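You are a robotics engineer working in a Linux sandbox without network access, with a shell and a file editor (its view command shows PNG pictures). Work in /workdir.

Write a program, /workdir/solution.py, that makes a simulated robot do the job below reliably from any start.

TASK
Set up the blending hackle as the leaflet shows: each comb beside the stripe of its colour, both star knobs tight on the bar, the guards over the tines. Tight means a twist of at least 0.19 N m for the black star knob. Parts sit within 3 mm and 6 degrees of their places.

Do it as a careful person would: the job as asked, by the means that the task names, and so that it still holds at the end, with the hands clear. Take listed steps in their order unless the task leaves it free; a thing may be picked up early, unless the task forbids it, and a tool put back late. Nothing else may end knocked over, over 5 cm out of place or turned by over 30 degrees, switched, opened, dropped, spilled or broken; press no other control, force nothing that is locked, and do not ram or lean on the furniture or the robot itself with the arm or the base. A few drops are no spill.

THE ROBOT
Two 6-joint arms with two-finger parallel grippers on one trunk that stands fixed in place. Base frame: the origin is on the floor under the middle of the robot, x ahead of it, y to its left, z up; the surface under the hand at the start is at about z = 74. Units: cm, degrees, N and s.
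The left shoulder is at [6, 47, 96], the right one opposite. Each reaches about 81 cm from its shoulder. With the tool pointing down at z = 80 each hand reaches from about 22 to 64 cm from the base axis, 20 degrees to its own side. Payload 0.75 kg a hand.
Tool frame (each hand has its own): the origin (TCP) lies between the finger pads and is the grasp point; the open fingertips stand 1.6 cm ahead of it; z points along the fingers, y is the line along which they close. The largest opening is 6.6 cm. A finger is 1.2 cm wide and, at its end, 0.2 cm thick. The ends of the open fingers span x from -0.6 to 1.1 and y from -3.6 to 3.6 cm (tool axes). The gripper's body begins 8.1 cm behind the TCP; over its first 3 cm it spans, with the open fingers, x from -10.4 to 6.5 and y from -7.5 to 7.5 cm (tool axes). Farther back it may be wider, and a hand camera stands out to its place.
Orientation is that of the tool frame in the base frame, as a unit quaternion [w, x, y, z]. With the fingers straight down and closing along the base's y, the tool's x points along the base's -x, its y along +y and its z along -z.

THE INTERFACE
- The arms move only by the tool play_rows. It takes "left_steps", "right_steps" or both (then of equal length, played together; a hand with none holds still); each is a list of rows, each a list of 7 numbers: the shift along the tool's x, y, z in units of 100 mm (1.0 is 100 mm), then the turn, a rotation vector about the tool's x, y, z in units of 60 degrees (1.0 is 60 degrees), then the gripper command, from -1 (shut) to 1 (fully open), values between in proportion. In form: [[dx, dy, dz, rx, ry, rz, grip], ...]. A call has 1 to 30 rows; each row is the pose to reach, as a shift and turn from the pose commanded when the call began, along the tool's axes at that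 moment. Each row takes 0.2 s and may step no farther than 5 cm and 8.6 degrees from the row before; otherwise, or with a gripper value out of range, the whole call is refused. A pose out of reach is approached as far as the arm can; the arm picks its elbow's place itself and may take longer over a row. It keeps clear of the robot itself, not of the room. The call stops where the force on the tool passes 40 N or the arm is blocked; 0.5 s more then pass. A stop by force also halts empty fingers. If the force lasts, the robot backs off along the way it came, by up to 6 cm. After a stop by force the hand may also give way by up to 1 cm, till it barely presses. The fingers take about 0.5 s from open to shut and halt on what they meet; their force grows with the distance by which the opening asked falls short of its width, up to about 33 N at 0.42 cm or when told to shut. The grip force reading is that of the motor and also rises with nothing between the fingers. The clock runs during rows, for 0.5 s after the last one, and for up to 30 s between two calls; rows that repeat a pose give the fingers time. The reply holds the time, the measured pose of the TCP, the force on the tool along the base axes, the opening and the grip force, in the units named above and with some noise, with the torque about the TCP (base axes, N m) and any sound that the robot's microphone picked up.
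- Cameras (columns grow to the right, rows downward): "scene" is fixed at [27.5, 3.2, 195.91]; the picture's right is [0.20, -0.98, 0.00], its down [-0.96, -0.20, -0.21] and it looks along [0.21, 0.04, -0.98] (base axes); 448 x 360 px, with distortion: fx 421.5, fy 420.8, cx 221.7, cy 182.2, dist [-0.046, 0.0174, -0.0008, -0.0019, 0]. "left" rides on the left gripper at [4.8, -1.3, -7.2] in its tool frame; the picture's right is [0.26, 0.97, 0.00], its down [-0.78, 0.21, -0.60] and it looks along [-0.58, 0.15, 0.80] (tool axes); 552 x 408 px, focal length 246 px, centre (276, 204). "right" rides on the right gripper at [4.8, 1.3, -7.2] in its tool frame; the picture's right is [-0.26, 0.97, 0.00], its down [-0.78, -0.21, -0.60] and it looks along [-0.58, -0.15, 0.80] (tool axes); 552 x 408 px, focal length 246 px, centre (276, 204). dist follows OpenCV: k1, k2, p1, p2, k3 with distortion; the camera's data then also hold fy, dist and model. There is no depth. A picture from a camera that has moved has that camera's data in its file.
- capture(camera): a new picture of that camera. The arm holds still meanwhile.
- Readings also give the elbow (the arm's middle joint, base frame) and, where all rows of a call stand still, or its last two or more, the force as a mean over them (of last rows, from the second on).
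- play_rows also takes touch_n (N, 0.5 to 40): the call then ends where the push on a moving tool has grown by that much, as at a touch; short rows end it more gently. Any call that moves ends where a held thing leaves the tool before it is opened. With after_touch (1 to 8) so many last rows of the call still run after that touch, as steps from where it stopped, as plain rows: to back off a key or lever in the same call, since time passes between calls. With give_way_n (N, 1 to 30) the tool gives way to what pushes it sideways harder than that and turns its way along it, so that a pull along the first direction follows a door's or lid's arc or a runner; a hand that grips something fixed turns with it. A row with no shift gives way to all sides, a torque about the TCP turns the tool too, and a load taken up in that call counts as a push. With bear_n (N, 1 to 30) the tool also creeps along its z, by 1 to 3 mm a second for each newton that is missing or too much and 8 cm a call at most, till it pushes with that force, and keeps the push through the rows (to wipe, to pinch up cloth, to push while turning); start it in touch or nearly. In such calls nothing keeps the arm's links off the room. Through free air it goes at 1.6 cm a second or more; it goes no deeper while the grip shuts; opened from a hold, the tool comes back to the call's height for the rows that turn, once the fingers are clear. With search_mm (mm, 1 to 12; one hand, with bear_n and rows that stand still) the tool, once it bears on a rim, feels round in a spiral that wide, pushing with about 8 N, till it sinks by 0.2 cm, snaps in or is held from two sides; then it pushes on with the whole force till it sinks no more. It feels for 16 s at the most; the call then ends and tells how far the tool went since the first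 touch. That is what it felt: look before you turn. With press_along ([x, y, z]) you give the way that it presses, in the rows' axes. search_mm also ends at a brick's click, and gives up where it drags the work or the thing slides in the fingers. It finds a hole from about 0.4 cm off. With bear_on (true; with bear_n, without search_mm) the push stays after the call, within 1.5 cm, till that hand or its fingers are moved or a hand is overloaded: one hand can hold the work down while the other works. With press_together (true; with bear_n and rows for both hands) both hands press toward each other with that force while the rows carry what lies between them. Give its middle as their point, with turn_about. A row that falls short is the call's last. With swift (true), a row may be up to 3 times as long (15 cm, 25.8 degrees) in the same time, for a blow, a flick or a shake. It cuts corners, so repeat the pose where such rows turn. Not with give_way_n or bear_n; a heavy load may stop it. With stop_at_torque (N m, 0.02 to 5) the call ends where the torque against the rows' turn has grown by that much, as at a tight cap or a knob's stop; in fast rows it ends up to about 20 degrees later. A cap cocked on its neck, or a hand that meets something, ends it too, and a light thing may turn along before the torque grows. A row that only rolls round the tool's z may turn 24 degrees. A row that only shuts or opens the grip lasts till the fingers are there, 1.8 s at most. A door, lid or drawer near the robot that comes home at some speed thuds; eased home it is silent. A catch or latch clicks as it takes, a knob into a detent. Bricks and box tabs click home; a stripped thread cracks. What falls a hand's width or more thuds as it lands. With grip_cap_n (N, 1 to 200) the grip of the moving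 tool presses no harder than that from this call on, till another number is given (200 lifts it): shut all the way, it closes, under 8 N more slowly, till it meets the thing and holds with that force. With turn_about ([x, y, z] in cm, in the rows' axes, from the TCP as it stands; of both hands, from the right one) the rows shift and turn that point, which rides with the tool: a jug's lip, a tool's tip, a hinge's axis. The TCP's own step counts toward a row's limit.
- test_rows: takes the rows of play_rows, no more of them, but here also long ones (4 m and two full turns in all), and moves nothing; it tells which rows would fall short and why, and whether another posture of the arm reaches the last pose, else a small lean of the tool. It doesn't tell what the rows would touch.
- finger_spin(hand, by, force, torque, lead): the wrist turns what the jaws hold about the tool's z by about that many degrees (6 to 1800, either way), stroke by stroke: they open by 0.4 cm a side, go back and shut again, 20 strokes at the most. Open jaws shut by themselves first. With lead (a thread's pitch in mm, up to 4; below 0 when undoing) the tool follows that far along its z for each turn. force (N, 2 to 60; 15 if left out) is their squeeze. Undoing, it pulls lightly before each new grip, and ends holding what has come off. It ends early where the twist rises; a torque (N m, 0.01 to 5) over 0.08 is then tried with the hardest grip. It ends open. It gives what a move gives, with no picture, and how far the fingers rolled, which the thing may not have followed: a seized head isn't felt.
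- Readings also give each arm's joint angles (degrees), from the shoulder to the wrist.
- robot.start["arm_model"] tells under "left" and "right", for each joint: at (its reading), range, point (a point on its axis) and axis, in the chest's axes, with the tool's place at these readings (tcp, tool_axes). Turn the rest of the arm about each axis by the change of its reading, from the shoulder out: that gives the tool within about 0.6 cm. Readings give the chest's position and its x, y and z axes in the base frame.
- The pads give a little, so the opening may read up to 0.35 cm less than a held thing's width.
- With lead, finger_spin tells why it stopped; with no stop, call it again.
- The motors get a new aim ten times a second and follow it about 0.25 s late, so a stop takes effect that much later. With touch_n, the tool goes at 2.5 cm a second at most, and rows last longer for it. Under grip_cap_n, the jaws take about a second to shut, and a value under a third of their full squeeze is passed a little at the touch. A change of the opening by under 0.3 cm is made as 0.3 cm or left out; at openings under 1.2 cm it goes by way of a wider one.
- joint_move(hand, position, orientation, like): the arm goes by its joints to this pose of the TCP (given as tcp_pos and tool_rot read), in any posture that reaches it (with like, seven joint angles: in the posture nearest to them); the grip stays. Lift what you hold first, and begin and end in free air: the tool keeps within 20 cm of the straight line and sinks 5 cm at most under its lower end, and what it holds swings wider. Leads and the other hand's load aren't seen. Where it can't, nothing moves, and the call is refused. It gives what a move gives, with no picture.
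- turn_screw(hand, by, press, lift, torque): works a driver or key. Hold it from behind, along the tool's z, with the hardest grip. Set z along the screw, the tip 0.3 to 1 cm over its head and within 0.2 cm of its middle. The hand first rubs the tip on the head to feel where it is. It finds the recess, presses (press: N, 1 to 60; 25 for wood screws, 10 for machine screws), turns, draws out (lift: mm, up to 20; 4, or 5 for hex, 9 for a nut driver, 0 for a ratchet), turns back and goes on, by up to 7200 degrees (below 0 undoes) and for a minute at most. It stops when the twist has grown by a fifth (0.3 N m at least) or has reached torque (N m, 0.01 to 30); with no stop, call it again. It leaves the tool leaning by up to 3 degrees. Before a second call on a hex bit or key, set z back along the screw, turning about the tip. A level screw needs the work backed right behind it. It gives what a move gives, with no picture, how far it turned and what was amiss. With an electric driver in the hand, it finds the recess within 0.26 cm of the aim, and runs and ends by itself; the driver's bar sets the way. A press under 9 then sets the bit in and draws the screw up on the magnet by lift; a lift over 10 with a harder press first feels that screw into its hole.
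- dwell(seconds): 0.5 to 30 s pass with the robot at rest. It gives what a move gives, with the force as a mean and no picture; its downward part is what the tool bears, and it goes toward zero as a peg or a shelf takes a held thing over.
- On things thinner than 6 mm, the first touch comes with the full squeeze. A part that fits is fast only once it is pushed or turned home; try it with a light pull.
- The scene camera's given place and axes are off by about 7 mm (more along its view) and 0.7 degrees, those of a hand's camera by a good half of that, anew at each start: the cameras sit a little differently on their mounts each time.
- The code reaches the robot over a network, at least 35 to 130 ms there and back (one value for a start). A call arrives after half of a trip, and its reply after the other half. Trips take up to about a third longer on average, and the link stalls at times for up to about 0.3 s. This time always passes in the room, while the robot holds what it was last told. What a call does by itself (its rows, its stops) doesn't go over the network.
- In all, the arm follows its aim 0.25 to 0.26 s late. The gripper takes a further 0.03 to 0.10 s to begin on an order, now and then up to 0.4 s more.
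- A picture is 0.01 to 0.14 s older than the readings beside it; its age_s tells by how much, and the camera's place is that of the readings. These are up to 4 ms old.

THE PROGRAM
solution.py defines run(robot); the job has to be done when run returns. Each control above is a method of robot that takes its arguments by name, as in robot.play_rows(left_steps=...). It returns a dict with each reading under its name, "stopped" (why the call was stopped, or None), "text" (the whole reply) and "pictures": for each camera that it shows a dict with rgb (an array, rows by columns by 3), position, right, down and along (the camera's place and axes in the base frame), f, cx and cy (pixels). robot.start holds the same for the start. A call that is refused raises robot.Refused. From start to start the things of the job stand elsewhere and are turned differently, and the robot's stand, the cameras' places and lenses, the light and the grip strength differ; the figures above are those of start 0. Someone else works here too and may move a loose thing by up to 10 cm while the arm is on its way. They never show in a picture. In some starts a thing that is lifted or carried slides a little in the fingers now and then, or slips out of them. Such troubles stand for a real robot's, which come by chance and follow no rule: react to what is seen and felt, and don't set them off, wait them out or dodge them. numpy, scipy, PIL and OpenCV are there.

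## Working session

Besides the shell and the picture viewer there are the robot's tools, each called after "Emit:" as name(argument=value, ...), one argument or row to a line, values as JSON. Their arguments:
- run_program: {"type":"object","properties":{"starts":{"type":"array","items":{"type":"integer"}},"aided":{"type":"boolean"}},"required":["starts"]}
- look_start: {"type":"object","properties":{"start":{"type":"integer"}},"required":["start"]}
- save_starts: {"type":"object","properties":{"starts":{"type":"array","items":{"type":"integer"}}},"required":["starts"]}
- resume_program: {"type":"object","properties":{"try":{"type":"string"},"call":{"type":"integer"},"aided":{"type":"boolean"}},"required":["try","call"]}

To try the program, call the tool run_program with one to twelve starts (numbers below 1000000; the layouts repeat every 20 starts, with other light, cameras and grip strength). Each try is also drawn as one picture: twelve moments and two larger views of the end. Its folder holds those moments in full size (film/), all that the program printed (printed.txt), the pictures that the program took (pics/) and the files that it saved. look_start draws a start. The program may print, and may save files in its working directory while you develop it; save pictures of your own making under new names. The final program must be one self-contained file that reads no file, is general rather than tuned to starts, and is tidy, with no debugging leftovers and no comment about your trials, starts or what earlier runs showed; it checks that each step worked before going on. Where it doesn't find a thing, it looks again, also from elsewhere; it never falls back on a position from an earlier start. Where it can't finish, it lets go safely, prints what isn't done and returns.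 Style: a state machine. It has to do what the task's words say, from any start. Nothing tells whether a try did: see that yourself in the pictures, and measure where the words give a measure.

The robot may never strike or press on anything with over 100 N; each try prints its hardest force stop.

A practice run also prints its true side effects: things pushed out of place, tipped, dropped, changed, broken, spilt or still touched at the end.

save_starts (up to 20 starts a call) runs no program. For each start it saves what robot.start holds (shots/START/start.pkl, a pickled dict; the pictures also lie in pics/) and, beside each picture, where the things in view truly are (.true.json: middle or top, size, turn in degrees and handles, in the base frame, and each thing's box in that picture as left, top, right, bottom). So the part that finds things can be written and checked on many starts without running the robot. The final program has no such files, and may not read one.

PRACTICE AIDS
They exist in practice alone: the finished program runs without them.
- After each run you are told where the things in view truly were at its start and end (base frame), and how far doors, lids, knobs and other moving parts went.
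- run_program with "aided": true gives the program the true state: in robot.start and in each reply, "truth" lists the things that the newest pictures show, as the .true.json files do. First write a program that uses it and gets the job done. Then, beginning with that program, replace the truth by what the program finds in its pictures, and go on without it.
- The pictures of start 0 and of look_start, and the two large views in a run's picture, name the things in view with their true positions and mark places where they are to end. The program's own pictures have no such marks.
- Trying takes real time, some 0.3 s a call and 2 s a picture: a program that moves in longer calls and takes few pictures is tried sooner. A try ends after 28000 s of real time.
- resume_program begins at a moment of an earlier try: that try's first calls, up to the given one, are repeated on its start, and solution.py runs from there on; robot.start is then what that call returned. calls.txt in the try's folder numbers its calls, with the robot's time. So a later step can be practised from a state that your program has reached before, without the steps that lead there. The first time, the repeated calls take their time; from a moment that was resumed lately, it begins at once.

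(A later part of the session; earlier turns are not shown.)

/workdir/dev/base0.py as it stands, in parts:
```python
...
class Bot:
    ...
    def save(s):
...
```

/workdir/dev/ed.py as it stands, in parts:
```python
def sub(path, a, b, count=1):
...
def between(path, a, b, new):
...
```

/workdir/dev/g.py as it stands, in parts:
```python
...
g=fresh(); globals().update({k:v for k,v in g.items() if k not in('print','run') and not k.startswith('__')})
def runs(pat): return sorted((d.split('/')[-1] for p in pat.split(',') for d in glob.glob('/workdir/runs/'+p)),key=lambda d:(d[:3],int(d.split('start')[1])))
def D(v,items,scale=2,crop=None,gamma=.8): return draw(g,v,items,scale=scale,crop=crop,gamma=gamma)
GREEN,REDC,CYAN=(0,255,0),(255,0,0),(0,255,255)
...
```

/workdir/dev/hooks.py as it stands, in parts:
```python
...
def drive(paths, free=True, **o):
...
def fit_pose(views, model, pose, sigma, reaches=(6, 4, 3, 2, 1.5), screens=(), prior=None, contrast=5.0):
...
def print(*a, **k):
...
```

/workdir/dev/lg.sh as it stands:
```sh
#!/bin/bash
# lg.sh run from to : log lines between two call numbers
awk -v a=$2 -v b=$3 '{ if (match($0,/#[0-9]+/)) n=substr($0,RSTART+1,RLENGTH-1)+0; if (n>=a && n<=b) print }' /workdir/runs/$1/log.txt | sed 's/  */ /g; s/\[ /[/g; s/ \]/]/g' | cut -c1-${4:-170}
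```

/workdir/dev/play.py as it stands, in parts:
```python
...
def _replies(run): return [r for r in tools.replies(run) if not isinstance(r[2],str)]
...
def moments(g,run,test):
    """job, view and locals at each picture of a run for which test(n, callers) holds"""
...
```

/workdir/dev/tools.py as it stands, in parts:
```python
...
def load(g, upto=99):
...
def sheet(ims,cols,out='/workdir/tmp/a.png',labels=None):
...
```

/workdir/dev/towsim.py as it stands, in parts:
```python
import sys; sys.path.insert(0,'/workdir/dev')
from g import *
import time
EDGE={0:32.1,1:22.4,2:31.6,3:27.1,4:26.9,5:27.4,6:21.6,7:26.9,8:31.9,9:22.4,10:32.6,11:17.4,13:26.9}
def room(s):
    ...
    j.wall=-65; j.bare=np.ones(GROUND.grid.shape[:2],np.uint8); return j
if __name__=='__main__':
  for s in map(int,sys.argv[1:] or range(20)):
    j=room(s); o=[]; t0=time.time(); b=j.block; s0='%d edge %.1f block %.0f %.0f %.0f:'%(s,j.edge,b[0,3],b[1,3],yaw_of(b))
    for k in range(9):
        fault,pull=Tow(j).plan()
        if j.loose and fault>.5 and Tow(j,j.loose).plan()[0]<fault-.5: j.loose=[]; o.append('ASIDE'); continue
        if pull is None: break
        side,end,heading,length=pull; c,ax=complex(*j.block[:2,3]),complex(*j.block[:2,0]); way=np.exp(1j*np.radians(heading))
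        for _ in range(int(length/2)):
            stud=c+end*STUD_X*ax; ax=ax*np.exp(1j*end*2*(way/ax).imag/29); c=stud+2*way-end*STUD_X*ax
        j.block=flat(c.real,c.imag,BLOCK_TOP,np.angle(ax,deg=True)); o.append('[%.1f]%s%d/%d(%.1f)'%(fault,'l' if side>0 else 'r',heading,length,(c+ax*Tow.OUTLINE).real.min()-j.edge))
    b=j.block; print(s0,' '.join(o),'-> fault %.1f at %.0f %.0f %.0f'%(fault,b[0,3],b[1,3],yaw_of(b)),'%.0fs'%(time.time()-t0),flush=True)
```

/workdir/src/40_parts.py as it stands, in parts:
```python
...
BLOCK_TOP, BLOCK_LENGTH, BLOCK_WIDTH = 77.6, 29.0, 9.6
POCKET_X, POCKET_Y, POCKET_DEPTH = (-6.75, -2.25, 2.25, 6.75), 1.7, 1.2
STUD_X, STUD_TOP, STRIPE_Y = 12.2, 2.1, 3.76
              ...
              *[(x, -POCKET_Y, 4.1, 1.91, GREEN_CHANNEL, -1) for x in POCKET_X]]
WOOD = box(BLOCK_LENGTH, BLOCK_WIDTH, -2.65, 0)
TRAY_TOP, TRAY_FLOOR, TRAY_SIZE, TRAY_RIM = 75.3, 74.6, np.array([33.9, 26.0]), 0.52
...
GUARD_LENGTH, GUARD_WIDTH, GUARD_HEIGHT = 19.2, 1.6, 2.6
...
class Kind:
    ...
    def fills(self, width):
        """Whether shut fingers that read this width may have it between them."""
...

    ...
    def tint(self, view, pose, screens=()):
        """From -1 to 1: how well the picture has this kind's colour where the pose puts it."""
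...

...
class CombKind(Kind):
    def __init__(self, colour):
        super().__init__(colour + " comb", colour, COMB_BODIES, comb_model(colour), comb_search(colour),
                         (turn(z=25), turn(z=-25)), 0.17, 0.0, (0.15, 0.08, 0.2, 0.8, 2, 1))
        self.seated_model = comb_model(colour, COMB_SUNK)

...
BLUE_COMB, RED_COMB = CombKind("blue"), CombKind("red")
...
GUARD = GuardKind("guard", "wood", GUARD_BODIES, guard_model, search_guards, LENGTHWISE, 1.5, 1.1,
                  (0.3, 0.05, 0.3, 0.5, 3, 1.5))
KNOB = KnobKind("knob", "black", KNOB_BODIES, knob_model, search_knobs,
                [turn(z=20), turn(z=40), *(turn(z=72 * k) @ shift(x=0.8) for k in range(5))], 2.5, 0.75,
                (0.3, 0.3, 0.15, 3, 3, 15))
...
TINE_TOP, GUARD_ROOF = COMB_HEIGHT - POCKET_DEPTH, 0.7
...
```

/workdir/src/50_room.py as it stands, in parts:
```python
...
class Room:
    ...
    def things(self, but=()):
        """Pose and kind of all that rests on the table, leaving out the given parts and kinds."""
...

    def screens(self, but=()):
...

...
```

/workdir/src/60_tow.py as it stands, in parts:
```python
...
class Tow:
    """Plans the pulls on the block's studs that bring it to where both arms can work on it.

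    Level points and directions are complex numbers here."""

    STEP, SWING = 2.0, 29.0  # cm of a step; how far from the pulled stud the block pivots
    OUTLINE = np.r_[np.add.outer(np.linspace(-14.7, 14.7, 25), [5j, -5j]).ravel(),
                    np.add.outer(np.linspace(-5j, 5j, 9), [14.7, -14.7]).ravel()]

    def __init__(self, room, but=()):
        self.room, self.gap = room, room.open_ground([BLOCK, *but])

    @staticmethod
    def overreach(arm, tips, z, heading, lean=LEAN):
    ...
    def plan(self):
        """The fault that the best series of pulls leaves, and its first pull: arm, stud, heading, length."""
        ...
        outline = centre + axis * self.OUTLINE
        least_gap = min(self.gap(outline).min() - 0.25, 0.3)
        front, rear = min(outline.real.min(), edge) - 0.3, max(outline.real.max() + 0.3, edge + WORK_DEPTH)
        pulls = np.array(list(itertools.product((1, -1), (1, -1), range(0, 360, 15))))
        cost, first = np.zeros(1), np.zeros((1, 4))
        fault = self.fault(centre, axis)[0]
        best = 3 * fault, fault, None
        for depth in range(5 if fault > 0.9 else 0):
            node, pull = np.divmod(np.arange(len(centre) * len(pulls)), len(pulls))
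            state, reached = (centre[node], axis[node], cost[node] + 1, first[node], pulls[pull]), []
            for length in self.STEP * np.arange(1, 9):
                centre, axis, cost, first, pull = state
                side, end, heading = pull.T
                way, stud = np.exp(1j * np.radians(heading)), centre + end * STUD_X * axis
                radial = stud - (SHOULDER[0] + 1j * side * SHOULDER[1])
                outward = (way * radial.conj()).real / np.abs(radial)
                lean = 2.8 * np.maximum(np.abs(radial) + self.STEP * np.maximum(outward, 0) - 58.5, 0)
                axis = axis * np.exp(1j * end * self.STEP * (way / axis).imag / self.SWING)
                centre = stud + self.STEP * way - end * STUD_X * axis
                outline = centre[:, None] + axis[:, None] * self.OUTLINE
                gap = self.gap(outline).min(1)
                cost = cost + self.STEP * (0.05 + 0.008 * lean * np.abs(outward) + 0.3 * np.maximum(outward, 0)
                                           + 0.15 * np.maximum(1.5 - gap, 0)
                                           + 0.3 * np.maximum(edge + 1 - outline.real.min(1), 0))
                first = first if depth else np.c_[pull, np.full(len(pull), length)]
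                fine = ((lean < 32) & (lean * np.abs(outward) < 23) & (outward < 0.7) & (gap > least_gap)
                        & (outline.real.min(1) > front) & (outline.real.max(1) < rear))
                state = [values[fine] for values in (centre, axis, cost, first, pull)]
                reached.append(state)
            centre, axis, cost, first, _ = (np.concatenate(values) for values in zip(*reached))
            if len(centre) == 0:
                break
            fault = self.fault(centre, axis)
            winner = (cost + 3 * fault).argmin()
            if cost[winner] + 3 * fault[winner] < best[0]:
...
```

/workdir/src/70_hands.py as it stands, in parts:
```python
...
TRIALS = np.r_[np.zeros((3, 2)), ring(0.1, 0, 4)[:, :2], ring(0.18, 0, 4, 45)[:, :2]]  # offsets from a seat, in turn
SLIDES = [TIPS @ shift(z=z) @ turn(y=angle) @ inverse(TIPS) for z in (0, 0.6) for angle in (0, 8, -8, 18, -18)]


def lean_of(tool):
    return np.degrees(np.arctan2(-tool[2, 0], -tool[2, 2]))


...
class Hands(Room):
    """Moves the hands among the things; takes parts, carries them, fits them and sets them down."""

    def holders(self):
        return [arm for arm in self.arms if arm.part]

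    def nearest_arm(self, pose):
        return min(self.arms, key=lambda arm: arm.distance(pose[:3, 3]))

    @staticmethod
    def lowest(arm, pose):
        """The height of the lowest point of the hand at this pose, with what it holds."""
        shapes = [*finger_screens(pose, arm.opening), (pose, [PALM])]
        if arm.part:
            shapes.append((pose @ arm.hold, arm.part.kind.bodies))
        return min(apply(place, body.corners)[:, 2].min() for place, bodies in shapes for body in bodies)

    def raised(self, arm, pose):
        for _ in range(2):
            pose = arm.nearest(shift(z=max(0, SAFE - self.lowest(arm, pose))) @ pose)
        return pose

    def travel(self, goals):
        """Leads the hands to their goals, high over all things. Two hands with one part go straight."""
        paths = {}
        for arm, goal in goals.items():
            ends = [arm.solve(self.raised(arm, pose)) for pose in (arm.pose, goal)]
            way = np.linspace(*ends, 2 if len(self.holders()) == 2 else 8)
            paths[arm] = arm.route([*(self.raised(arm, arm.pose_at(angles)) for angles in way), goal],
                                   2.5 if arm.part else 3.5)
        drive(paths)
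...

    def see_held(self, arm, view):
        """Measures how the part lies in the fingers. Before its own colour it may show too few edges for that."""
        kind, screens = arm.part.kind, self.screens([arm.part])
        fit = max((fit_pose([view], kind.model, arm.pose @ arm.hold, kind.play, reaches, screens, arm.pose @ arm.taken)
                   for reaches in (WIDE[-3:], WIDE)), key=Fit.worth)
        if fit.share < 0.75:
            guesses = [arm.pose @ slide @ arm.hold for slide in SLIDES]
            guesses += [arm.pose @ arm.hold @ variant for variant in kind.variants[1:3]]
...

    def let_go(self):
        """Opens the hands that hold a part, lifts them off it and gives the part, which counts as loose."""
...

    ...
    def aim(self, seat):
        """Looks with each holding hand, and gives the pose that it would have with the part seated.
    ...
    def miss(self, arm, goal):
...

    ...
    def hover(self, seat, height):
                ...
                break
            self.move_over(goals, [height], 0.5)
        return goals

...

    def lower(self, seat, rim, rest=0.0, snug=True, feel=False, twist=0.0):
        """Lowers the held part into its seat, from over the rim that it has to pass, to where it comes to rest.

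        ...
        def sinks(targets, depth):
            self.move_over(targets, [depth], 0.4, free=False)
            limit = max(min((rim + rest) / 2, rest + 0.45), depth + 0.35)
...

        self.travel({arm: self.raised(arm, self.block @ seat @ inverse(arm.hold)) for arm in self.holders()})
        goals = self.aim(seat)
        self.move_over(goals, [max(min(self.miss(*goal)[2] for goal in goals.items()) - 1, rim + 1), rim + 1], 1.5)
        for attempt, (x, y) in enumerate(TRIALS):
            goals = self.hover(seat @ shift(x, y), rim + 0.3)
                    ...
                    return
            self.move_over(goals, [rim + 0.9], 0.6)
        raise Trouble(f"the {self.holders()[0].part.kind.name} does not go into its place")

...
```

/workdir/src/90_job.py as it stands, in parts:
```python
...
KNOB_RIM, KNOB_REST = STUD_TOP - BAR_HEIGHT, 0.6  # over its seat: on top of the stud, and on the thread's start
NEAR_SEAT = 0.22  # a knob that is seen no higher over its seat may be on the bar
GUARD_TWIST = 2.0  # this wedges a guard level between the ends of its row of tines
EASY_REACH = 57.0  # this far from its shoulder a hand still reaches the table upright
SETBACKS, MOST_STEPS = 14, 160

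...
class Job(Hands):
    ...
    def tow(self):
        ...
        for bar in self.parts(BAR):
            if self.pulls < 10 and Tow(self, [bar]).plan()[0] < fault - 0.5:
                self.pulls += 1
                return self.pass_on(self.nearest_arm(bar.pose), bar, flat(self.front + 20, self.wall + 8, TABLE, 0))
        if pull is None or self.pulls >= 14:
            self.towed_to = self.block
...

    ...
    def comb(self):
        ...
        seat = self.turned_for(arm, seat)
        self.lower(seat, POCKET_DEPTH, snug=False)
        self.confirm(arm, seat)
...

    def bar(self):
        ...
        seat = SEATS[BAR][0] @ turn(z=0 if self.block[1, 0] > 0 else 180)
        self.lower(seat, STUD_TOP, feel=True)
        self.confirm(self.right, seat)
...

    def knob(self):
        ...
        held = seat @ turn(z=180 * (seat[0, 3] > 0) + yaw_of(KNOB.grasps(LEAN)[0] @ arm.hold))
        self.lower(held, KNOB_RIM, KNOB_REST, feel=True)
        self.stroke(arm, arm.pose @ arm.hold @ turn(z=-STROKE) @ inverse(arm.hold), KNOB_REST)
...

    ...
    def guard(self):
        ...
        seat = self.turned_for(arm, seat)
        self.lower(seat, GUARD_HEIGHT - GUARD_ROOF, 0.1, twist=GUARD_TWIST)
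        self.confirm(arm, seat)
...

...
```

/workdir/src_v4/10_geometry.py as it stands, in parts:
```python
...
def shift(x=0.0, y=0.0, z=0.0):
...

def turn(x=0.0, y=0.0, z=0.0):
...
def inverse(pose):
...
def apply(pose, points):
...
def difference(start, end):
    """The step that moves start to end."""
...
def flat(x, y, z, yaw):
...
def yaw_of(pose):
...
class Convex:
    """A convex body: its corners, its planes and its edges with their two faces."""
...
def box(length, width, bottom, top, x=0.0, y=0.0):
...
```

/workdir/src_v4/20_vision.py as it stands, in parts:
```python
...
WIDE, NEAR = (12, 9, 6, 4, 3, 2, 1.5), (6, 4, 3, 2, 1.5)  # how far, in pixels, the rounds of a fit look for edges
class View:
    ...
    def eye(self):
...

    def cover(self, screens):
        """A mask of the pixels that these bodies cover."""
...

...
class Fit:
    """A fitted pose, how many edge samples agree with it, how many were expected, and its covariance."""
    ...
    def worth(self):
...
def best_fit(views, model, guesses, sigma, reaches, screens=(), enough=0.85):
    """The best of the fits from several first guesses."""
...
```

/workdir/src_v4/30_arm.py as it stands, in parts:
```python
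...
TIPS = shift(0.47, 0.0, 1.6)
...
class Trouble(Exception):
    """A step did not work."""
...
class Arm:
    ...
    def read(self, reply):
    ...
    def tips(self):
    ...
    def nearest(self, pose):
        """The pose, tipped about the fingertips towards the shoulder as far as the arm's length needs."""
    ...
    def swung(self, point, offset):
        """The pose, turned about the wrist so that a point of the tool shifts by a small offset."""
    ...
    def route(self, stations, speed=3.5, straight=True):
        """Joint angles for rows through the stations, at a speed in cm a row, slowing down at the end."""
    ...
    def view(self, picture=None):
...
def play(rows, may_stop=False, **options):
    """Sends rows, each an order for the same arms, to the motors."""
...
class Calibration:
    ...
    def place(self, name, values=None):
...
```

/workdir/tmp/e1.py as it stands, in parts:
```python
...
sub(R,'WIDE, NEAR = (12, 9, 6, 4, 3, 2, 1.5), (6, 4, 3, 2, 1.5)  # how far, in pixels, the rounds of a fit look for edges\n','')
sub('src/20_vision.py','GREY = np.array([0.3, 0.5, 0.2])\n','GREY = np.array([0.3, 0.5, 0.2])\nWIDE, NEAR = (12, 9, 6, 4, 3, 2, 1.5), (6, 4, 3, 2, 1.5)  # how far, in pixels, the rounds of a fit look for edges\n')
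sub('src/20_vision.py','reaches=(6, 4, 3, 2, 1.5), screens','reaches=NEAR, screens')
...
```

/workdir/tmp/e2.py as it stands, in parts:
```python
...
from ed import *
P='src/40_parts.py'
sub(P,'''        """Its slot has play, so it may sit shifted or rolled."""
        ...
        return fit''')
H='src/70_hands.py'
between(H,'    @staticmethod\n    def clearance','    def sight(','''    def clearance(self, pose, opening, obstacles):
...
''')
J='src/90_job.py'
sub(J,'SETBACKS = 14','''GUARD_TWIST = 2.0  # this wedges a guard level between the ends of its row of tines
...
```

```bash
cd /workdir && cat > tmp/e.py <<'E'
import sys; sys.path.insert(0,'/workdir/dev')
from ed import *
sub('src/60_tow.py','2.0, 29.0','2.0, 25.0')
sub('src/60_tow.py','''                fine = ((lean < 32) & (lean * np.abs(outward) < 23) & (outward < 0.7) & (gap > least_gap)
                        & (outline.real.min(1) > front) & (outline.real.max(1) < rear))''','''                fine = ((lean + 3 * spare < 35) & ((lean + 3 * spare) * np.abs(outward) < 25) & (outward + spare / 10 < 0.75)
                        & (gap - spare / 2 > least_gap) & (outline.real.min(1) - spare / 2 > front)
                        & (outline.real.max(1) + spare / 2 < rear))''')
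sub('src/60_tow.py','''            node, pull = np.divmod''','''            spare = min(depth, 1)  # later pulls keep off the limits, so that they are still possible in their turn
            node, pull = np.divmod''')
sub('src/90_job.py','self.pulls < 10 and','self.pulls < MOST_PULLS and')
sub('src/90_job.py','self.pulls >= 14','self.pulls >= MOST_PULLS')
sub('src/90_job.py','SETBACKS, MOST_STEPS = 14, 160','SETBACKS, MOST_PULLS, MOST_STEPS = 14, 30, 200')
sub('dev/towsim.py','13:26.9}','13:26.9,12:21.6,14:22.1,15:21.9,16:26.9,17:32.4,18:31.6,19:26.9}')
between('dev/towsim.py',"if __name__",None,'''if __name__=='__main__':
  seed=int(sys.argv[1])
  for s in map(int,sys.argv[2:] or range(20)):
    rng=np.random.default_rng(s+100*seed); j=room(s); o=[]; t0=time.time(); b=j.block=j.block@flat(*rng.normal(0,.5,2),0,rng.normal(0,1)); j.edge+=rng.normal(0,.2); s0='%d:'%s; worst=9; wg=9
    for k in range(16):
        fault,pull=Tow(j).plan()
        if j.loose and fault>.5 and Tow(j,j.loose).plan()[0]<fault-.5: j.loose=[]; o.append('ASIDE'); continue
        if pull is None: break
        side,end,heading,length=pull; c,ax=complex(*j.block[:2,3]),complex(*j.block[:2,0]); way=np.exp(1j*np.radians(heading))
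        far=abs(c+end*STUD_X*ax-complex(6,47*side))>66
        d=way*complex(length*(rng.uniform(.4,1) if rng.random()<(.25 if far else .05) else 1)+rng.normal(-.2,.4),rng.normal(0,.4))/10
        for _ in range(10):
            stud=c+end*STUD_X*ax; ax=ax*np.exp(1j*end*(d/ax).imag/25+1j*rng.normal(0,.006)); c=stud+d-end*STUD_X*ax
        j.block=flat(c.real,c.imag,BLOCK_TOP,np.angle(ax,deg=True)); o.append('%s%d/%d'%('l' if side>0 else 'r',heading,length)); worst=min(worst,(c+ax*Tow.OUTLINE).real.min()-j.edge); wg=min(wg,Tow(j).gap(c+ax*Tow.OUTLINE).min())
    b=j.block; print(s0,' '.join(o),'-> fault %.1f at %.0f %.0f %.0f'%(fault,b[0,3],b[1,3],yaw_of(b)),'edge %.1f gap %.1f'%(worst,wg),flush=True)
''')
E
python tmp/e.py; (timeout 560 python dev/towsim.py 1 > tmp/t1.txt &  timeout 560 python dev/towsim.py 2 0 2 7 8 10 13 17 18 4 5 19 > tmp/t2.txt; wait); cat tmp/t1.txt; echo; cat tmp/t2.txt
```

```text
0: l105/16 l75/2 l225/12 r210/12 -> fault 0.3 at 40 1 -90 edge 1.1 gap 2.0
1: l165/14 -> fault 0.0 at 36 2 -107 edge 4.6 gap 3.0
2: r240/10 l90/8 r300/2 l165/16 l120/2 -> fault 0.0 at 41 1 -99 edge 1.5 gap 2.3
3: l195/8 r180/12 -> fault 0.0 at 41 1 -96 edge 7.8 gap 4.5
4: l150/4 l225/14 l45/2 r210/14 -> fault 0.4 at 36 -1 -76 edge 0.5 gap 2.5
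5: r240/10 r135/14 l120/12 -> fault 0.0 at 41 4 -104 edge 2.2 gap 7.0
6: l150/16 l105/4 -> fault 0.4 at 38 2 -110 edge 5.8 gap 3.4
7: ASIDE l225/16 r210/14 -> fault 0.0 at 37 -1 101 edge 2.1 gap 4.5
8: l90/8 l105/16 l225/12 r195/14 -> fault 0.0 at 39 2 -94 edge 1.5 gap 4.0
9: r270/16 r315/4 r150/16 -> fault 0.0 at 36 -1 72 edge 4.1 gap 4.5
10: r225/10 r105/2 r135/4 r135/10 l150/8 l90/2 -> fault 0.0 at 42 0 82 edge 1.5 gap -0.2
11: l90/8 r225/10 -> fault 0.4 at 36 -3 -66 edge 7.9 gap 3.5
12: r165/4 r135/12 l165/10 -> fault 0.0 at 35 -1 -111 edge 3.6 gap 1.8
13: r120/8 l60/14 r195/14 -> fault 0.0 at 38 -4 105 edge 0.1 gap 1.2
14: r180/12 -> fault 0.2 at 37 -5 -69 edge 5.3 gap 1.0
15: l75/12 l90/8 r210/8 -> fault 0.8 at 37 -7 -63 edge 4.3 gap 2.0
16: r270/10 l150/16 -> fault 0.1 at 37 1 71 edge 1.1 gap 2.2
17: r150/6 r135/16 l135/8 -> fault 0.0 at 42 0 86 edge 1.3 gap 6.5
18: l105/6 l225/12 r210/12 -> fault 0.3 at 39 -1 -82 edge 0.9 gap 3.3
19: r135/12 l150/12 -> fault 0.0 at 38 1 -105 edge 2.1 gap 4.2

0: l105/16 l225/12 r195/12 -> fault 0.1 at 39 3 -93 edge 1.5 gap 3.5
2: r255/12 l105/4 l150/16 -> fault 0.0 at 41 2 -98 edge 2.2 gap 1.9
7: ASIDE l225/16 r225/14 -> fault 0.0 at 38 -4 107 edge 2.1 gap 1.5
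8: l105/8 l90/16 l225/8 r210/12 -> fault 0.0 at 40 0 -91 edge 1.2 gap 2.5
10: r150/10 l90/16 l75/10 l225/10 l210/16 -> fault 0.6 at 41 2 -92 edge 1.8 gap 8.5
13: r120/8 l75/14 r210/12 r180/2 -> fault 0.6 at 39 -5 110 edge 1.6 gap 1.9
17: r195/6 r135/14 l150/10 -> fault 0.0 at 40 -2 92 edge 1.7 gap 1.8
18: l90/10 l225/12 r195/12 -> fault 0.0 at 40 2 -94 edge 2.5 gap 6.5
4: l135/4 l135/4 l240/4 l225/14 r240/6 r165/4 -> fault 0.0 at 37 -1 -76 edge 0.6 gap 0.8
5: r240/10 r135/14 l150/14 -> fault 0.0 at 38 -1 -104 edge 1.6 gap 7.0
19: r135/12 l150/12 l135/4 -> fault 0.4 at 38 0 -108 edge 0.9 gap 4.3
```

```bash
cd /workdir && cat > tmp/c.py <<'E'
import sys; sys.path.insert(0,'dev')
from g import *
import play
def veils(v,screens,grow=0.12):
    out=[]
    for pose,bodies in screens:
        for b in bodies:
            c=b.corners+grow*np.sign(b.corners-b.corners.mean(0))
            out.append(Convex(v.eye+(apply(pose,c)-v.eye)/10))
    return [(np.eye(4),out)]
R=[]
for run in sys.argv[2:]:
    ref=None
    for j,v,loc in moments(g,run,lambda n,c:'comb' in c or 'lower' in c or 'take' in c):
        arm=v.arm
        if not arm.part or not isinstance(arm.part.kind,CombKind) or v.chain[0] not in('take','aim'): continue
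        k=arm.part.kind; sc=j.screens([arm.part])
        same=[(p,kk.bodies[:2]) for p,kk in j.things([arm.part]) if kk is k]
        stripe=[(j.block,[box(17.56,.88,-.01,.01,y=STRIPE_Y*(1 if k is BLUE_COMB else -1))])]
        if v.chain[0]=='take':
            taken=arm.taken; hold=inverse(arm.pose)@fit_pose([v],k.model,arm.pose@arm.hold,k.play,WIDE,sc+veils(v,same),arm.pose@taken).pose; continue
        row=[arm.tips[2]]
        for extra in ([],veils(v,same),veils(v,same+stripe)):
            f=max((fit_pose([v],k.model,arm.pose@hold,k.play,r,sc+extra,arm.pose@taken) for r in (WIDE[-3:],WIDE)),key=Fit.worth)
            d=apply(inverse(hold)@inverse(arm.pose)@f.pose,[0,0,-6.7])-[0,0,-6.7]
            row+=[f.share,f.count,*d]
        R.append(row)
    play._replies.cache_clear()
np.save(sys.argv[1],R)
E
(python tmp/c.py tmp/r1.npy 025_start115 025_start117 025_start100 025_start116 & python tmp/c.py tmp/r2.npy 025_start118 025_start114 025_start104 024_start11; wait); python - <<'E'
import numpy as np
np.set_printoptions(precision=2,suppress=True,linewidth=150)
R=np.r_[np.load('/workdir/tmp/r1.npy'),np.load('/workdir/tmp/r2.npy')]
for name,S in (('high',R[R[:,0]>90]),('low',R[R[:,0]<90])):
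    for k in range(3):
        T=S[:,1+5*k:6+5*k]; print(name,len(S),k,'share pct',np.percentile(T[:,0],[0,5,25,50]),'count',np.percentile(T[:,1],[0,5,50]),'sd',T[:,2:].std(0),'max',abs(T[:,2:]).max(0))
E
```

```text
high 54 0 share pct [0.49 0.54 0.64 0.7 ] count [36. 39. 56.] sd [0.06 0.03 0.18] max [0.24 0.09 0.78]
high 54 1 share pct [0.72 0.82 0.88 0.93] count [26.   29.65 43.  ] sd [0.06 0.03 0.16] max [0.22 0.08 0.78]
high 54 2 share pct [0.8  0.86 0.93 0.96] count [15. 21. 42.] sd [0.06 0.03 0.16] max [0.22 0.08 0.78]
low 166 0 share pct [0.26 0.63 0.83 0.86] count [12.   20.25 70.  ] sd [0.16 0.06 0.17] max [0.78 0.35 0.68]
low 166 1 share pct [0.26 0.79 0.94 0.98] count [11.   20.25 64.  ] sd [0.16 0.06 0.17] max [0.78 0.35 0.68]
low 166 2 share pct [0.26 0.83 0.94 0.98] count [11.   23.75 64.  ] sd [0.16 0.05 0.17] max [0.78 0.33 0.68]
```

```bash
cd /workdir && python - <<'E'
s=open('tmp/c.py').read()
s=s.replace("        R.append(row)","        R.append(row)\n        if row[0]>90: print(run[4:],v.n,'share %.2f %d'%(row[11],row[12]),np.array(row[13:]),'take dev',difference(taken,hold)[:3],'lean %.0f'%lean_of(arm.pose)) if np.abs(row[13:]).max()>.2 else 0")
open('tmp/d.py','w').write(s)
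E
(python tmp/d.py tmp/r1.npy 025_start115 025_start117 025_start100 025_start116 > tmp/t1.txt & python tmp/d.py tmp/r2.npy 025_start118 025_start114 025_start104 024_start11 > tmp/t2.txt; wait); cat tmp/t1.txt tmp/t2.txt; dev/lg.sh 025_start117 181 200 110 | grep "see_held\|aim\|sight"
```

```text
start115 250 share 0.86 56 [ 0.22 -0.01 -0.4 ] take dev [ 0.03 -0.01  0.11] lean 16
start115 268 share 1.00 42 [ 0.02  0.01 -0.35] take dev [-0.   -0.   -0.02] lean 6
start116 131 share 1.00 45 [0.08 0.04 0.26] take dev [-0.   -0.01 -0.16] lean 5
start118 285 share 0.90 45 [0.09 0.04 0.21] take dev [-0.05 -0.04 -0.2 ] lean 24
start114 73 share 0.80 66 [ 0.21  0.07 -0.78] take dev [-0.   -0.1   0.14] lean 37
start114 209 share 1.00 36 [0.03 0.02 0.22] take dev [ 0.   -0.03 -0.14] lean 5
start11 234 share 0.91 81 [-0.11  0.02 -0.22] take dev [ 0.   -0.05  0.05] lean 20
 sight #183l share 0.93 n 51 blue comb [68.34 33.48 81.07] yaw 99 tilt 1 off [0.06 -0. 0.06 -0.57 0.52 -1.07]
 see_held #188l share 0.96 n 80 blue comb moved [0.01 -0.02 0.19 0.48 -0.04 -0.2]
 see_held #190l share 0.79 n 68 blue comb moved [0. 0. 0. 0. 0. 0.]
 aim #190l MISS [0.1 0.59 13.3]
 see_held #192l share 0.81 n 64 blue comb moved [0. 0. 0. 0. 0. 0.]
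 aim #192l MISS [0.42 -0.52 1.62]
 see_held #194l share 0.81 n 66 blue comb moved [-0.06 -0.09 -0.01 -1.01 0.92 0.55]
 aim #194l MISS [0.35 -0.49 1.63]
 see_held #196l share 0.85 n 68 blue comb moved [0. 0. 0. 0. 0. 0.]
 aim #196l MISS [0.36 -0.47 1.46]
 see_held #198l share 0.86 n 63 blue comb moved [0. 0. 0. 0. 0. 0.]
 aim #198l MISS [0.04 -0.23 1.58]
 see_held #200l share 0.90 n 60 blue comb moved [-0.12 0.03 0.01 0.28 2.14 -0.45]
 aim #200l MISS [0.05 -0.25 1.62]
```

```bash
cd /workdir && cat > tmp/c.py <<'E'
import sys; sys.path.insert(0,'dev')
from g import *
import play
ims=[];L=[]
for run,ns in (('025_start114',(71,73,75)),('025_start115',(248,250,252,791,793)),('025_start102',(912,914))):
    for j,v,loc in moments(g,run,lambda n,c:n in ns):
        arm=v.arm; k=arm.part.kind; h0=arm.hold
        j.see_held(arm,v)
        print(run,v.n,v.chain[0],difference(h0,arm.hold))
        ims.append(D(v,[(arm.pose@h0,k.model,GREEN),(arm.pose@arm.hold,k.model,REDC)],2 if k is not GUARD else 1,150 if k is not GUARD else 300)); L.append(run[-3:]+' %d'%v.n)
    play._replies.cache_clear()
sheet(ims,5,labels=L)
E
python tmp/c.py && echo ok
```

```text
025_start114 71 take [ 0.85 -0.06  0.1  -0.17  8.85 -0.3 ]
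025_start114 73 aim [-0.45  0.01 -1.06  0.35 -6.59  0.21]
025_start114 75 aim [ 0.    0.01  0.14  0.11 -0.83 -0.03]
025_start115 248 take [ 0.03 -0.01  0.11  0.55 -0.13 -0.08]
025_start115 250 aim [-0.02 -0.03 -0.78 -0.09 -1.3  -0.02]
025_start115 252 aim [ 0.01  0.   -0.02  0.09  0.08  0.04]
025_start115 791 take [-0.02  0.04  0.    0.15  0.51 -0.21]
025_start115 793 aim [-0.03 -0.01 -0.45  0.77 -5.89 -0.45]
025_start102 912 take [-0.3  -0.   -0.45 -0.06  2.62 -0.32]
025_start102 914 aim [ 0.04 -0.05  0.22 -0.5   0.08  0.11]
ok
```

View /workdir/tmp/a.png

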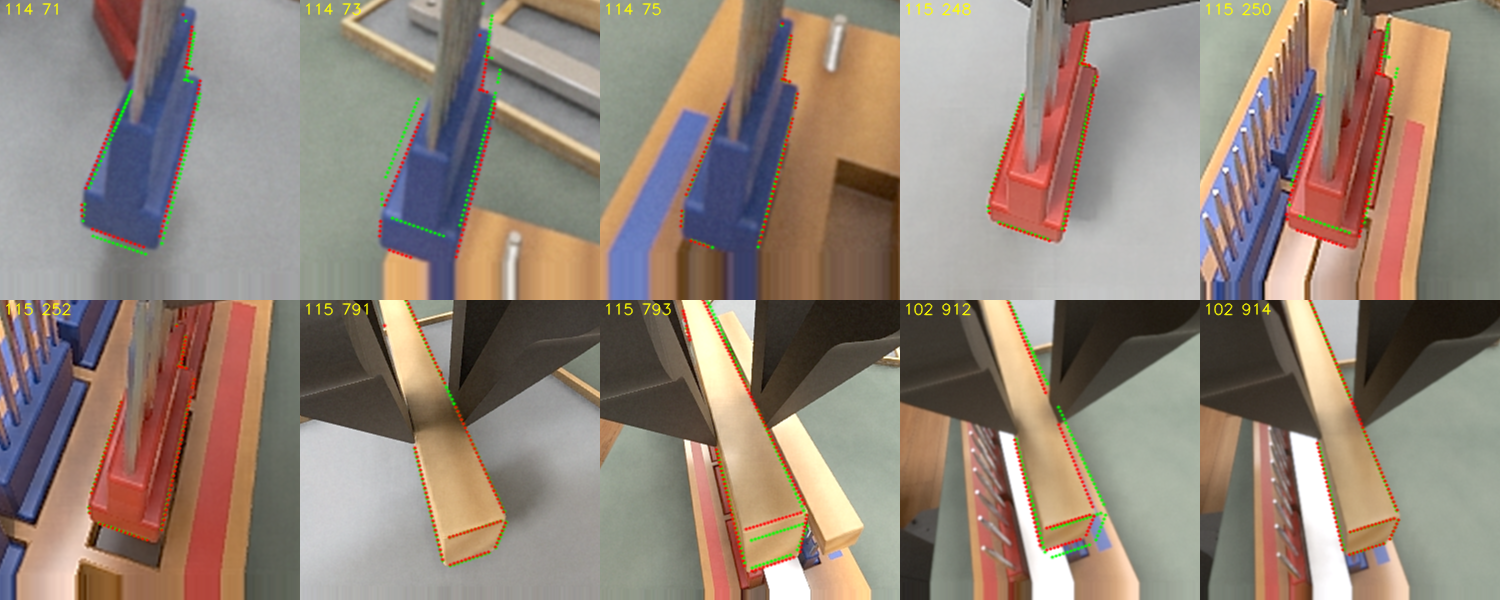

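```bash
cd /workdir && cat > tmp/e.py <<'E'
import sys; sys.path.insert(0,'/workdir/dev')
from ed import *
sub('src/20_vision.py','''    def cover(self''','''    def veil(self, screens):
        """A screen that hides all that is seen against these bodies: they are shrunk towards the eye."""
        return np.eye(4), [Convex(self.eye + (apply(pose, body.corners + 0.12 * np.sign(body.corners - body.corners.mean(0)))
                                              - self.eye) / 10) for pose, bodies in screens for body in bodies]

    def cover(self''')
between('src/70_hands.py','''    def see_held''','''    def let_go''','''    def lookalikes(self, part):
        """The bodies against which a comb shows no edge: the other combs and the stripe of its colour."""
        kind = part.kind
        if kind.colour not in STRIPES:
            return []
        return [(self.block, [STRIPES[kind.colour]])] + [(pose, kind.bodies[:2]) for pose, other in self.things([part])
                                                         if other is kind]

    def see_held(self, arm, view):
        """Measures how the part lies in the fingers: much as it was taken, unless it has clearly slid or swung."""
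        kind, held = arm.part.kind, arm.pose @ arm.hold
        screens = [*self.screens([arm.part]), view.veil(self.lookalikes(arm.part))]
        fit = max((fit_pose([view], kind.model, held, kind.play, reaches, screens, arm.pose @ arm.taken)
                   for reaches in (WIDE[-3:], WIDE)), key=Fit.worth)
        for angles in ((0,), (6, -6, 14, -14)):
            if fit.share < 0.93:
                guesses = [shift(z=-drop) @ arm.pose @ TIPS @ turn(y=angle) @ inverse(TIPS) @ arm.hold
                           for drop in (0, 0.4, 0.8, 1.3) for angle in angles]
                guesses += [held @ variant for variant in kind.variants[1:3]]
                slid = best_fit([view], kind.model, guesses, np.multiply(kind.play, [2, 1, 1, 1, 1, 1]), WIDE[1:], screens, 1)
                if slid.worth() > 1.25 * fit.worth() and slid.share > 0.72:
                    fit, arm.taken = slid, inverse(arm.pose) @ slid.pose
        if not kind.fills(arm.width) or fit.share < 0.5 and kind.tint(view, held) < -0.2:
            raise Trouble(f"the {kind.name} is not seen in the fingers")
        if fit.share > 0.5:
            arm.hold = inverse(arm.pose) @ fit.pose

''')
between('src/70_hands.py','SLIDES =','\n\ndef lean_of','')
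sub('src/40_parts.py','''WOOD = box''','''STRIPES = {"blue": box(17.56, 0.88, -0.01, 0.01, y=STRIPE_Y), "red": box(17.56, 0.88, -0.01, 0.01, y=-STRIPE_Y)}
WOOD = box''')
sub('src/40_parts.py','(0.15, 0.08, 0.2, 0.8, 2, 1)','(0.12, 0.07, 0.12, 0.7, 1.5, 1)')
E
python tmp/e.py; cat > dev/held.py <<'E'
import sys; sys.path.insert(0,'/workdir/dev')
from g import *
import play,time,collections
T=0;N=0;SH=collections.defaultdict(list)
for run in runs(sys.argv[1]):
    st={}
    for j,v,loc in moments(g,run,lambda n,c:c[0] in('take','aim','set_down','put_down')):
        arm=v.arm
        if not arm.part: continue
        if v.chain[0]!='take' and arm.name in st: arm.hold,arm.taken=st[arm.name]
        t0,h0=arm.taken,arm.hold; a=time.time(); g['_logf']=open('/workdir/tmp/l%s.txt'%sys.argv[2],'w')
        try: j.see_held(arm,v)
        except Trouble as e: print(run[4:],v.n,e)
        T+=time.time()-a;N+=1; sh=float(open('/workdir/tmp/l%s.txt'%sys.argv[2]).read().split('share')[1].split()[0]); k=arm.part.kind; SH[k.name[-4:]].append(sh)
        if arm.taken is not t0 or sh<.6:
            foot=apply(inverse(h0),TIPS[:3,3]); d=difference(h0,arm.hold)
            print(run[9:],v.n,arm.name[0],k.name,v.chain[0],sh,'at tips',apply(inverse(h0)@arm.hold,foot)-foot,d[3:].round(),'lean %.0f'%lean_of(arm.pose),'' if arm.taken is not t0 else 'LOW')
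        st[arm.name]=arm.hold,arm.taken
    play._replies.cache_clear()
print('time',T/N,{k:np.percentile(v,[5,50]) for k,v in SH.items()})
E
(timeout 570 python dev/held.py 025_start115,025_start117,025_start100,025_start116,025_start102,025_start103 1 > tmp/t1.txt & timeout 570 python dev/held.py 025_start114,025_start104,024_start11,025_start111,025_start112,025_start113,024_start0 2 > tmp/t2.txt; wait); cat tmp/t1.txt tmp/t2.txt | sed 's/  */ /g'
```

```text
100 405 l knob aim 0.84 at tips [ 0.02 -0.03 -0.05] [-1. -0. -0.] lean 13 
100 409 l knob aim 0.79 at tips [ 0.01 -0.01 -0.02] [-0. -0. -0.] lean 13 
102 188 l blue comb aim 0.77 at tips [ 0. -0.01 -0.82] [-0. 0. 0.] lean 32 
102 369 r bar set_down 0.81 at tips [-0.42 -0.06 -0.46] [ 0. -1. -0.] lean 36 
102 386 l bar aim 0.96 at tips [ 0.08 0.01 -0.27] [0. 1. 0.] lean 22 
102 912 r guard take 0.77 at tips [ 0.15 0.01 -0.9 ] [-1. 1. -1.] lean 9 
102 914 r guard aim 0.91 at tips [-0.46 -0.05 0.26] [-1. 1. 0.] lean 9 
115 27 r knob set_down 0.92 at tips [ 0. 0.04 -0.06] [-0. 0. -1.] lean 12 
115 155 l blue comb set_down 0.86 at tips [ 0.16 0. -0.84] [ 0. 13. 0.] lean 6 
115 252 l red comb aim 0.98 at tips [-0.07 -0. -0.43] [-0. 0. -1.] lean 14 
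115 270 l red comb aim 1.0 at tips [ 0.01 -0.01 -0.15] [-0. 0. -0.] lean 6 
115 793 r guard aim 0.98 at tips [ 0.02 -0. -0.05] [-1. -5. -0.] lean 11 
116 38 l knob take 0.78 at tips [ 0.01 -0.03 -0.13] [ 1. -0. 1.] lean 13 
117 124 l blue comb aim 0.9 at tips [ 0.04 -0.02 0.15] [ 0. -1. 0.] lean 27 
117 142 l blue comb aim 0.94 at tips [ 0.01 -0.02 0.08] [ 0. -0. 0.] lean 30 
117 196 l blue comb aim 1.0 at tips [ 0.16 -0.05 0.11] [-0. 5. 0.] lean 6 
117 200 l blue comb aim 1.0 at tips [-0.06 0.01 0.09] [ 0. 6. -0.] lean -0 
117 204 l blue comb aim 1.0 at tips [ 0. -0.1 -0.37] [-1. -0. -0.] lean -2 
time 0.3660578301974705 {'knob': array([0.68, 0.84]), 'comb': array([0.87, 0.98]), 'bar': array([0.82, 0.9 ]), 'uard': array([0.87, 0.94])}
0 125 l blue comb aim 0.83 at tips [ 0.03 -0.01 0.05] [ 0. 0. -0.] lean 23 
0 170 l blue comb take 0.86 at tips [-0.11 0.08 -0.41] [-0. 6. 0.] lean 10 
11 158 l blue comb aim 0.93 at tips [-0.01 0. -0.02] [ 0. -0. 0.] lean 9 
11 327 r bar take 0.84 at tips [ 1.11 0.11 -0.01] [-0. -1. -0.] lean 29 
11 330 r bar put_down 0.81 at tips [-0.64 0.07 -0.14] [ 0. -0. -0.] lean 28 
104 175 l blue comb set_down 0.42 at tips [ 0. -0. -0.] [0. 0. 0.] lean 6 LOW
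111 190 l red comb aim 0.91 at tips [-0.03 0.02 0.03] [-0. -0. 1.] lean 12 
113 147 l blue comb aim 0.89 at tips [ 0.05 -0. 0.08] [ 0. 0. -0.] lean 20 
113 217 l red comb aim 0.79 at tips [ 0.11 -0.03 0.06] [-0. 5. 0.] lean 32 
113 288 r bar take 0.78 at tips [ 0.46 0.01 -0.23] [ 0. 2. -0.] lean 34 
114 73 l blue comb aim 0.89 at tips [ 0.12 0.04 -0.89] [ 0. -0. 0.] lean 37 
114 114 l blue comb aim 0.91 at tips [-0. 0.01 0.08] [-0. 0. -0.] lean 8 
114 150 l red comb aim 0.95 at tips [ 0.02 -0.02 0.05] [ 0. 0. -0.] lean 31 
114 191 l red comb aim 0.98 at tips [-0.05 0.02 -0.42] [ 0. 0. -0.] lean 7 
114 794 r guard aim 0.98 at tips [-0.02 0.03 0.08] [ 0. -0. 0.] lean 11 
time 0.40111967036713203 {'knob': array([0.71, 0.82]), 'comb': array([0.83, 0.97]), 'bar': array([0.79, 0.9 ]), 'uard': array([0.83, 0.92])}
```

```bash
cd /workdir && cat > tmp/e.py <<'E'
import sys; sys.path.insert(0,'/workdir/dev')
from ed import *
between('src/70_hands.py','''    @staticmethod
    def move_over''','''    def lower''','''    @staticmethod
    def move_over(goals, offsets, speed, **options):
        drive({arm: arm.route([arm.nearest(offset @ goal) for offset in offsets], speed)
               for arm, goal in goals.items()}, **options)

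    def approach(self, seat, rim, berth=0.0):
        """Carries the held part to just over the rim that it has to pass. High up it keeps a berth lengthwise."""
        aside = shift(*berth * (self.block @ seat)[:3, 0])
        self.travel({arm: self.raised(arm, aside @ self.block @ seat @ inverse(arm.hold)) for arm in self.holders()})
        goals = self.aim(seat)
        height = max(min(self.miss(*goal)[2] for goal in goals.items()) - 1, rim + 1)
        self.move_over(goals, [aside @ shift(z=height), aside @ shift(z=(height + rim + 1) / 2), shift(z=rim + 1)], 1.5)

''')
between('src/70_hands.py','''        self.travel({arm: self.raised(arm, self.block @ seat @''','''        for attempt, (x''','')
sub('src/70_hands.py','self.move_over(goals, [height], 0.5)','self.move_over(goals, [shift(z=height)], 0.5)')
sub('src/70_hands.py','self.move_over(targets, [depth]','self.move_over(targets, [shift(z=depth)]')
sub('src/70_hands.py','self.move_over(goals, [rim + 0.9]','self.move_over(goals, [shift(z=rim + 0.9)]')
sub('src/90_job.py','''        self.lower(seat, POCKET''','''        place = self.block @ seat
        self.approach(seat, POCKET_DEPTH, 0.5 * np.sign((arm.shoulder - place[:3, 3]) @ place[:3, 0]))
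        self.lower(seat, POCKET''')
sub('src/90_job.py','''        self.lower(seat, STUD''','''        self.approach(seat, STUD_TOP)
        self.lower(seat, STUD''')
sub('src/90_job.py','''        self.lower(held, KNOB''','''        self.approach(held, KNOB_RIM)
        self.lower(held, KNOB''')
sub('src/90_job.py','''        self.lower(seat, GUARD_HEIGHT - GUARD_ROOF,''','''        self.approach(seat, GUARD_RIM)
        self.lower(seat, GUARD_RIM,''')
sub('src/90_job.py','GUARD_TWIST =','GUARD_RIM = GUARD_HEIGHT - GUARD_ROOF\nGUARD_TWIST =')
E
python tmp/e.py; for s in 100 102 103 111 112 113 114 115; do echo "## $s"; awk '/=== GUARD/{g=1} g' runs/025_start$s/log.txt | grep -E "LOWER guard|CONFIRM guard" | sed 's/  */ /g; s/ seated //; s/CONFIRM guard//; s/ lower LOWER guard//' | cut -c1-110; done
```

```text
## 100
 attempt 0 [ 0.2 0.15 -0.02]
#933r share 0.96 n 162  True denials 0 views 1 [-0.12 0.14 -0.07 -1.3 0.15 1. ]
 attempt 0 [ 0.23 -0.17 0.03]
#954r share 0.99 n 154  True denials 0 views 1 [ 0.21 0.06 -0.07 0.51 0.09 0.79]
#957l share 0.98 n 49  True denials 0 views 5 [ 0.01 -0.02 -0.01 -1.62 -0.15 0.31]
#963l share 0.91 n 151  True denials 3 views 5 [ 0.01 0.31 0. -5.43 -0.51 0.28]
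## 102
 attempt 0 [0.19 0.15 0.3 ]
#837r share 0.00 n 171  False denials 2 views 2 [-0.17 0.27 -0.01 -5.98 0.06 0.15]
#858r share 0.00 n 181  False denials 2 views 2 [-0.17 0.25 -0.01 -7.38 0. 0.23]
#858r share 0.00 n 78  False denials 2 views 2 [ 0.02 -0.21 0. -3.77 -0.05 0.17]
 attempt 0 [0.12 0.13 0.43]
#884r share 0.00 n 174  False denials 2 views 2 [-0.24 0.36 -0.04 -8.21 -0.01 -0.1 ]
#905r share 0.00 n 180  False denials 2 views 2 [-0.23 0.07 0. -3.79 -0.07 -0.03]
#905r share 0.00 n 83  False denials 2 views 2 [ 0.01 -0.18 0. -4.05 -0.07 0.16]
 attempt 0 [0.08 0.11 0.47]
#933r share 0.96 n 189  True denials 0 views 1 [-0.18 0.1 -0.02 -0.05 0.09 1.12]
 attempt 0 [0.16 0.23 0.2 ]
#954r share 0.96 n 171  True denials 1 views 2 [-0.15 -0.06 0.07 4.13 -0.22 0.56]
#957l share 0.89 n 91  True denials 0 views 4 [-0.12 0.09 -0.05 -2.24 -0. 1.03]
#957l share 0.93 n 51  True denials 0 views 4 [-0.17 -0.25 -0.02 7.8 -0.15 0.73]
## 103
 attempt 0 [ 0.05 0.13 -0. ]
#702r share 0.95 n 157  True denials 0 views 1 [ 0.07 -0.09 -0.07 -0.3 -0.23 0.59]
 attempt 0 [ 0.27 0.07 -0.07]
#723r share 0.00 n 172  False denials 2 views 2 [ 0.1 0.25 -0.03 -6.77 0.01 -0.36]
#742l share 0.98 n 172  True denials 0 views 1 [ 0.04 0.13 -0.04 -1.04 -0.1 0.31]
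#744l share 0.00 n 121  False denials 2 views 2 [ 0.01 -0.15 -0. 6.41 -0. -0.32]
 attempt 0 [0.04 0.1 0.1 ]
#763l share 0.96 n 165  True denials 0 views 1 [ 0.12 0.03 -0.02 -4.11 0.05 0.55]
#765l share 0.96 n 89  True denials 0 views 5 [ 0.02 0.08 -0.03 -0.92 -0.14 0.35]
#765l share 0.90 n 61  True denials 0 views 5 [-0.08 -0.07 -0.04 2.43 -0.22 0.57]
## 111
 attempt 0 [ 0.14 -0.03 -0.01]
#683r share 0.98 n 201  True denials 0 views 1 [-0.1 -0.09 -0.04 1.16 -0.13 0.89]
 attempt 0 [0.18 0.02 0.09]
#711r share 0.93 n 193  True denials 0 views 1 [-0.14 0.06 0.01 -2.16 -0.21 0.61]
#714l share 0.97 n 114  True denials 0 views 5 [ 0.13 0.09 -0.02 -2.89 -0.02 0.85]
#714l share 0.97 n 61  True denials 0 views 5 [ 0.2 -0.05 -0.02 -0.37 -0.05 0.64]
## 112
 attempt 0 [0.15 0.23 0.12]
#720r share 0.95 n 198  True denials 0 views 1 [-0.19 -0.13 -0.07 4.43 0.16 1.04]
 attempt 0 [0.29 0.02 0.05]
#744r share 0.00 n 175  False denials 2 views 2 [ 0.02 0.13 0. -5.42 0.06 0.28]
#763r share 0.89 n 176  True denials 0 views 1 [-0.23 0.36 -0.01 -7.61 -0.27 0.64]
#765r share 0.81 n 160  True denials 1 views 2 [-0.11 -0.11 0.01 2.09 -0.08 0.31]
#768l share 0.97 n 37  True denials 0 views 5 [-0.12 0.03 -0.01 -2.55 -0.14 0.06]
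#768l share 0.88 n 67  True denials 0 views 5 [ 0.05 -0.1 -0.05 3.48 -0.24 0.4 ]
## 113
 attempt 0 [0.17 0.2 0.12]
#801r share 0.93 n 194  True denials 0 views 1 [ 0.16 -0.16 -0.05 3.35 -0.04 0.59]
 attempt 0 [0.22 0.05 0.05]
#821r share 0.90 n 185  True denials 0 views 1 [-0.02 -0.22 -0.02 2.04 -0.03 0.9 ]
#823r share 0.96 n 157  True denials 0 views 3 [-0.03 0.11 0.04 -4.22 0.23 0.78]
#823r share 0.99 n 81  True denials 0 views 3 [ 0.15 -0.15 -0.01 2.4 0.19 0.27]
## 114
 attempt 0 [ 0.07 0.13 -0.01]
#734r share 0.95 n 160  True denials 0 views 1 [-0.08 0.26 -0.04 -5.84 -0.2 1.51]
 attempt 0 [0.23 0.14 0.09]
#760r share 0.00 n 171  False denials 2 views 2 [ 0.21 -0.14 -0.04 6.31 -0.2 0.01]
#779r share 0.90 n 179  True denials 0 views 1 [-0.04 0.1 0.04 -2.77 0.01 0.53]
#781r share 0.00 n 177  False denials 2 views 2 [-0.1 0.17 -0.01 -5.12 -0.01 -0. ]
 attempt 0 [0.03 0.14 0.09]
#800r share 0.96 n 163  True denials 0 views 1 [ 0.11 0.01 -0.04 -1.92 -0.14 0.98]
#803l share 0.88 n 111  True denials 0 views 4 [ 0. 0.08 -0.03 -1.05 -0.03 0.44]
#803l share 0.96 n 67  True denials 0 views 4 [-0.01 0.23 -0.04 -6.25 0.07 0.83]
## 115
 attempt 0 [ 0. -0. 0.53]
#784r share 0.98 n 203  True denials 0 views 1 [ 0.07 -0.22 -0.01 3.92 -0.32 0.74]
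 attempt 0 [0.21 0.12 0.06]
#807r share 0.93 n 187  True denials 0 views 1 [ 0.04 0.27 -0.04 -3.25 0.11 0.6 ]
#819r share 0.00 n 38  False denials 4 views 4 [-0.18 -0.22 -0.01 10.04 0.03 -0.22]
#810l share 0.85 n 39  True denials 0 views 4 [ 0.06 -0.13 -0. 1.88 -0.09 0.29]
#840r share 0.00 n 116  False denials 2 views 2 [-0.05 -0.21 0.02 7.28 0.12 0.14]
#838r share 0.98 n 148  True denials 0 views 2 [-0.09 -0.06 0.01 2.88 0.04 0.63]
#863r share 0.00 n 113  False denials 2 views 2 [-0.23 -0.29 -0.01 9.28 0. 0.05]
#861r share 0.97 n 146  True denials 0 views 2 [-0.1 -0.06 0.01 2.97 -0.02 0.63]
#894r share 0.00 n 116  False denials 2 views 2 [-0.25 -0.51 -0.01 14.6 0.08 0.12]
#892r share 0.97 n 146  True denials 0 views 2 [-0.1 -0.04 0.01 2.84 0.01 0.62]
#917r share 0.00 n 110  False denials 2 views 2 [ 0. -0.47 0.01 13.83 0.19 0.19]
#915r share 0.97 n 145  True denials 0 views 2 [-0.1 -0.05 0. 2.85 0.01 0.64]
```

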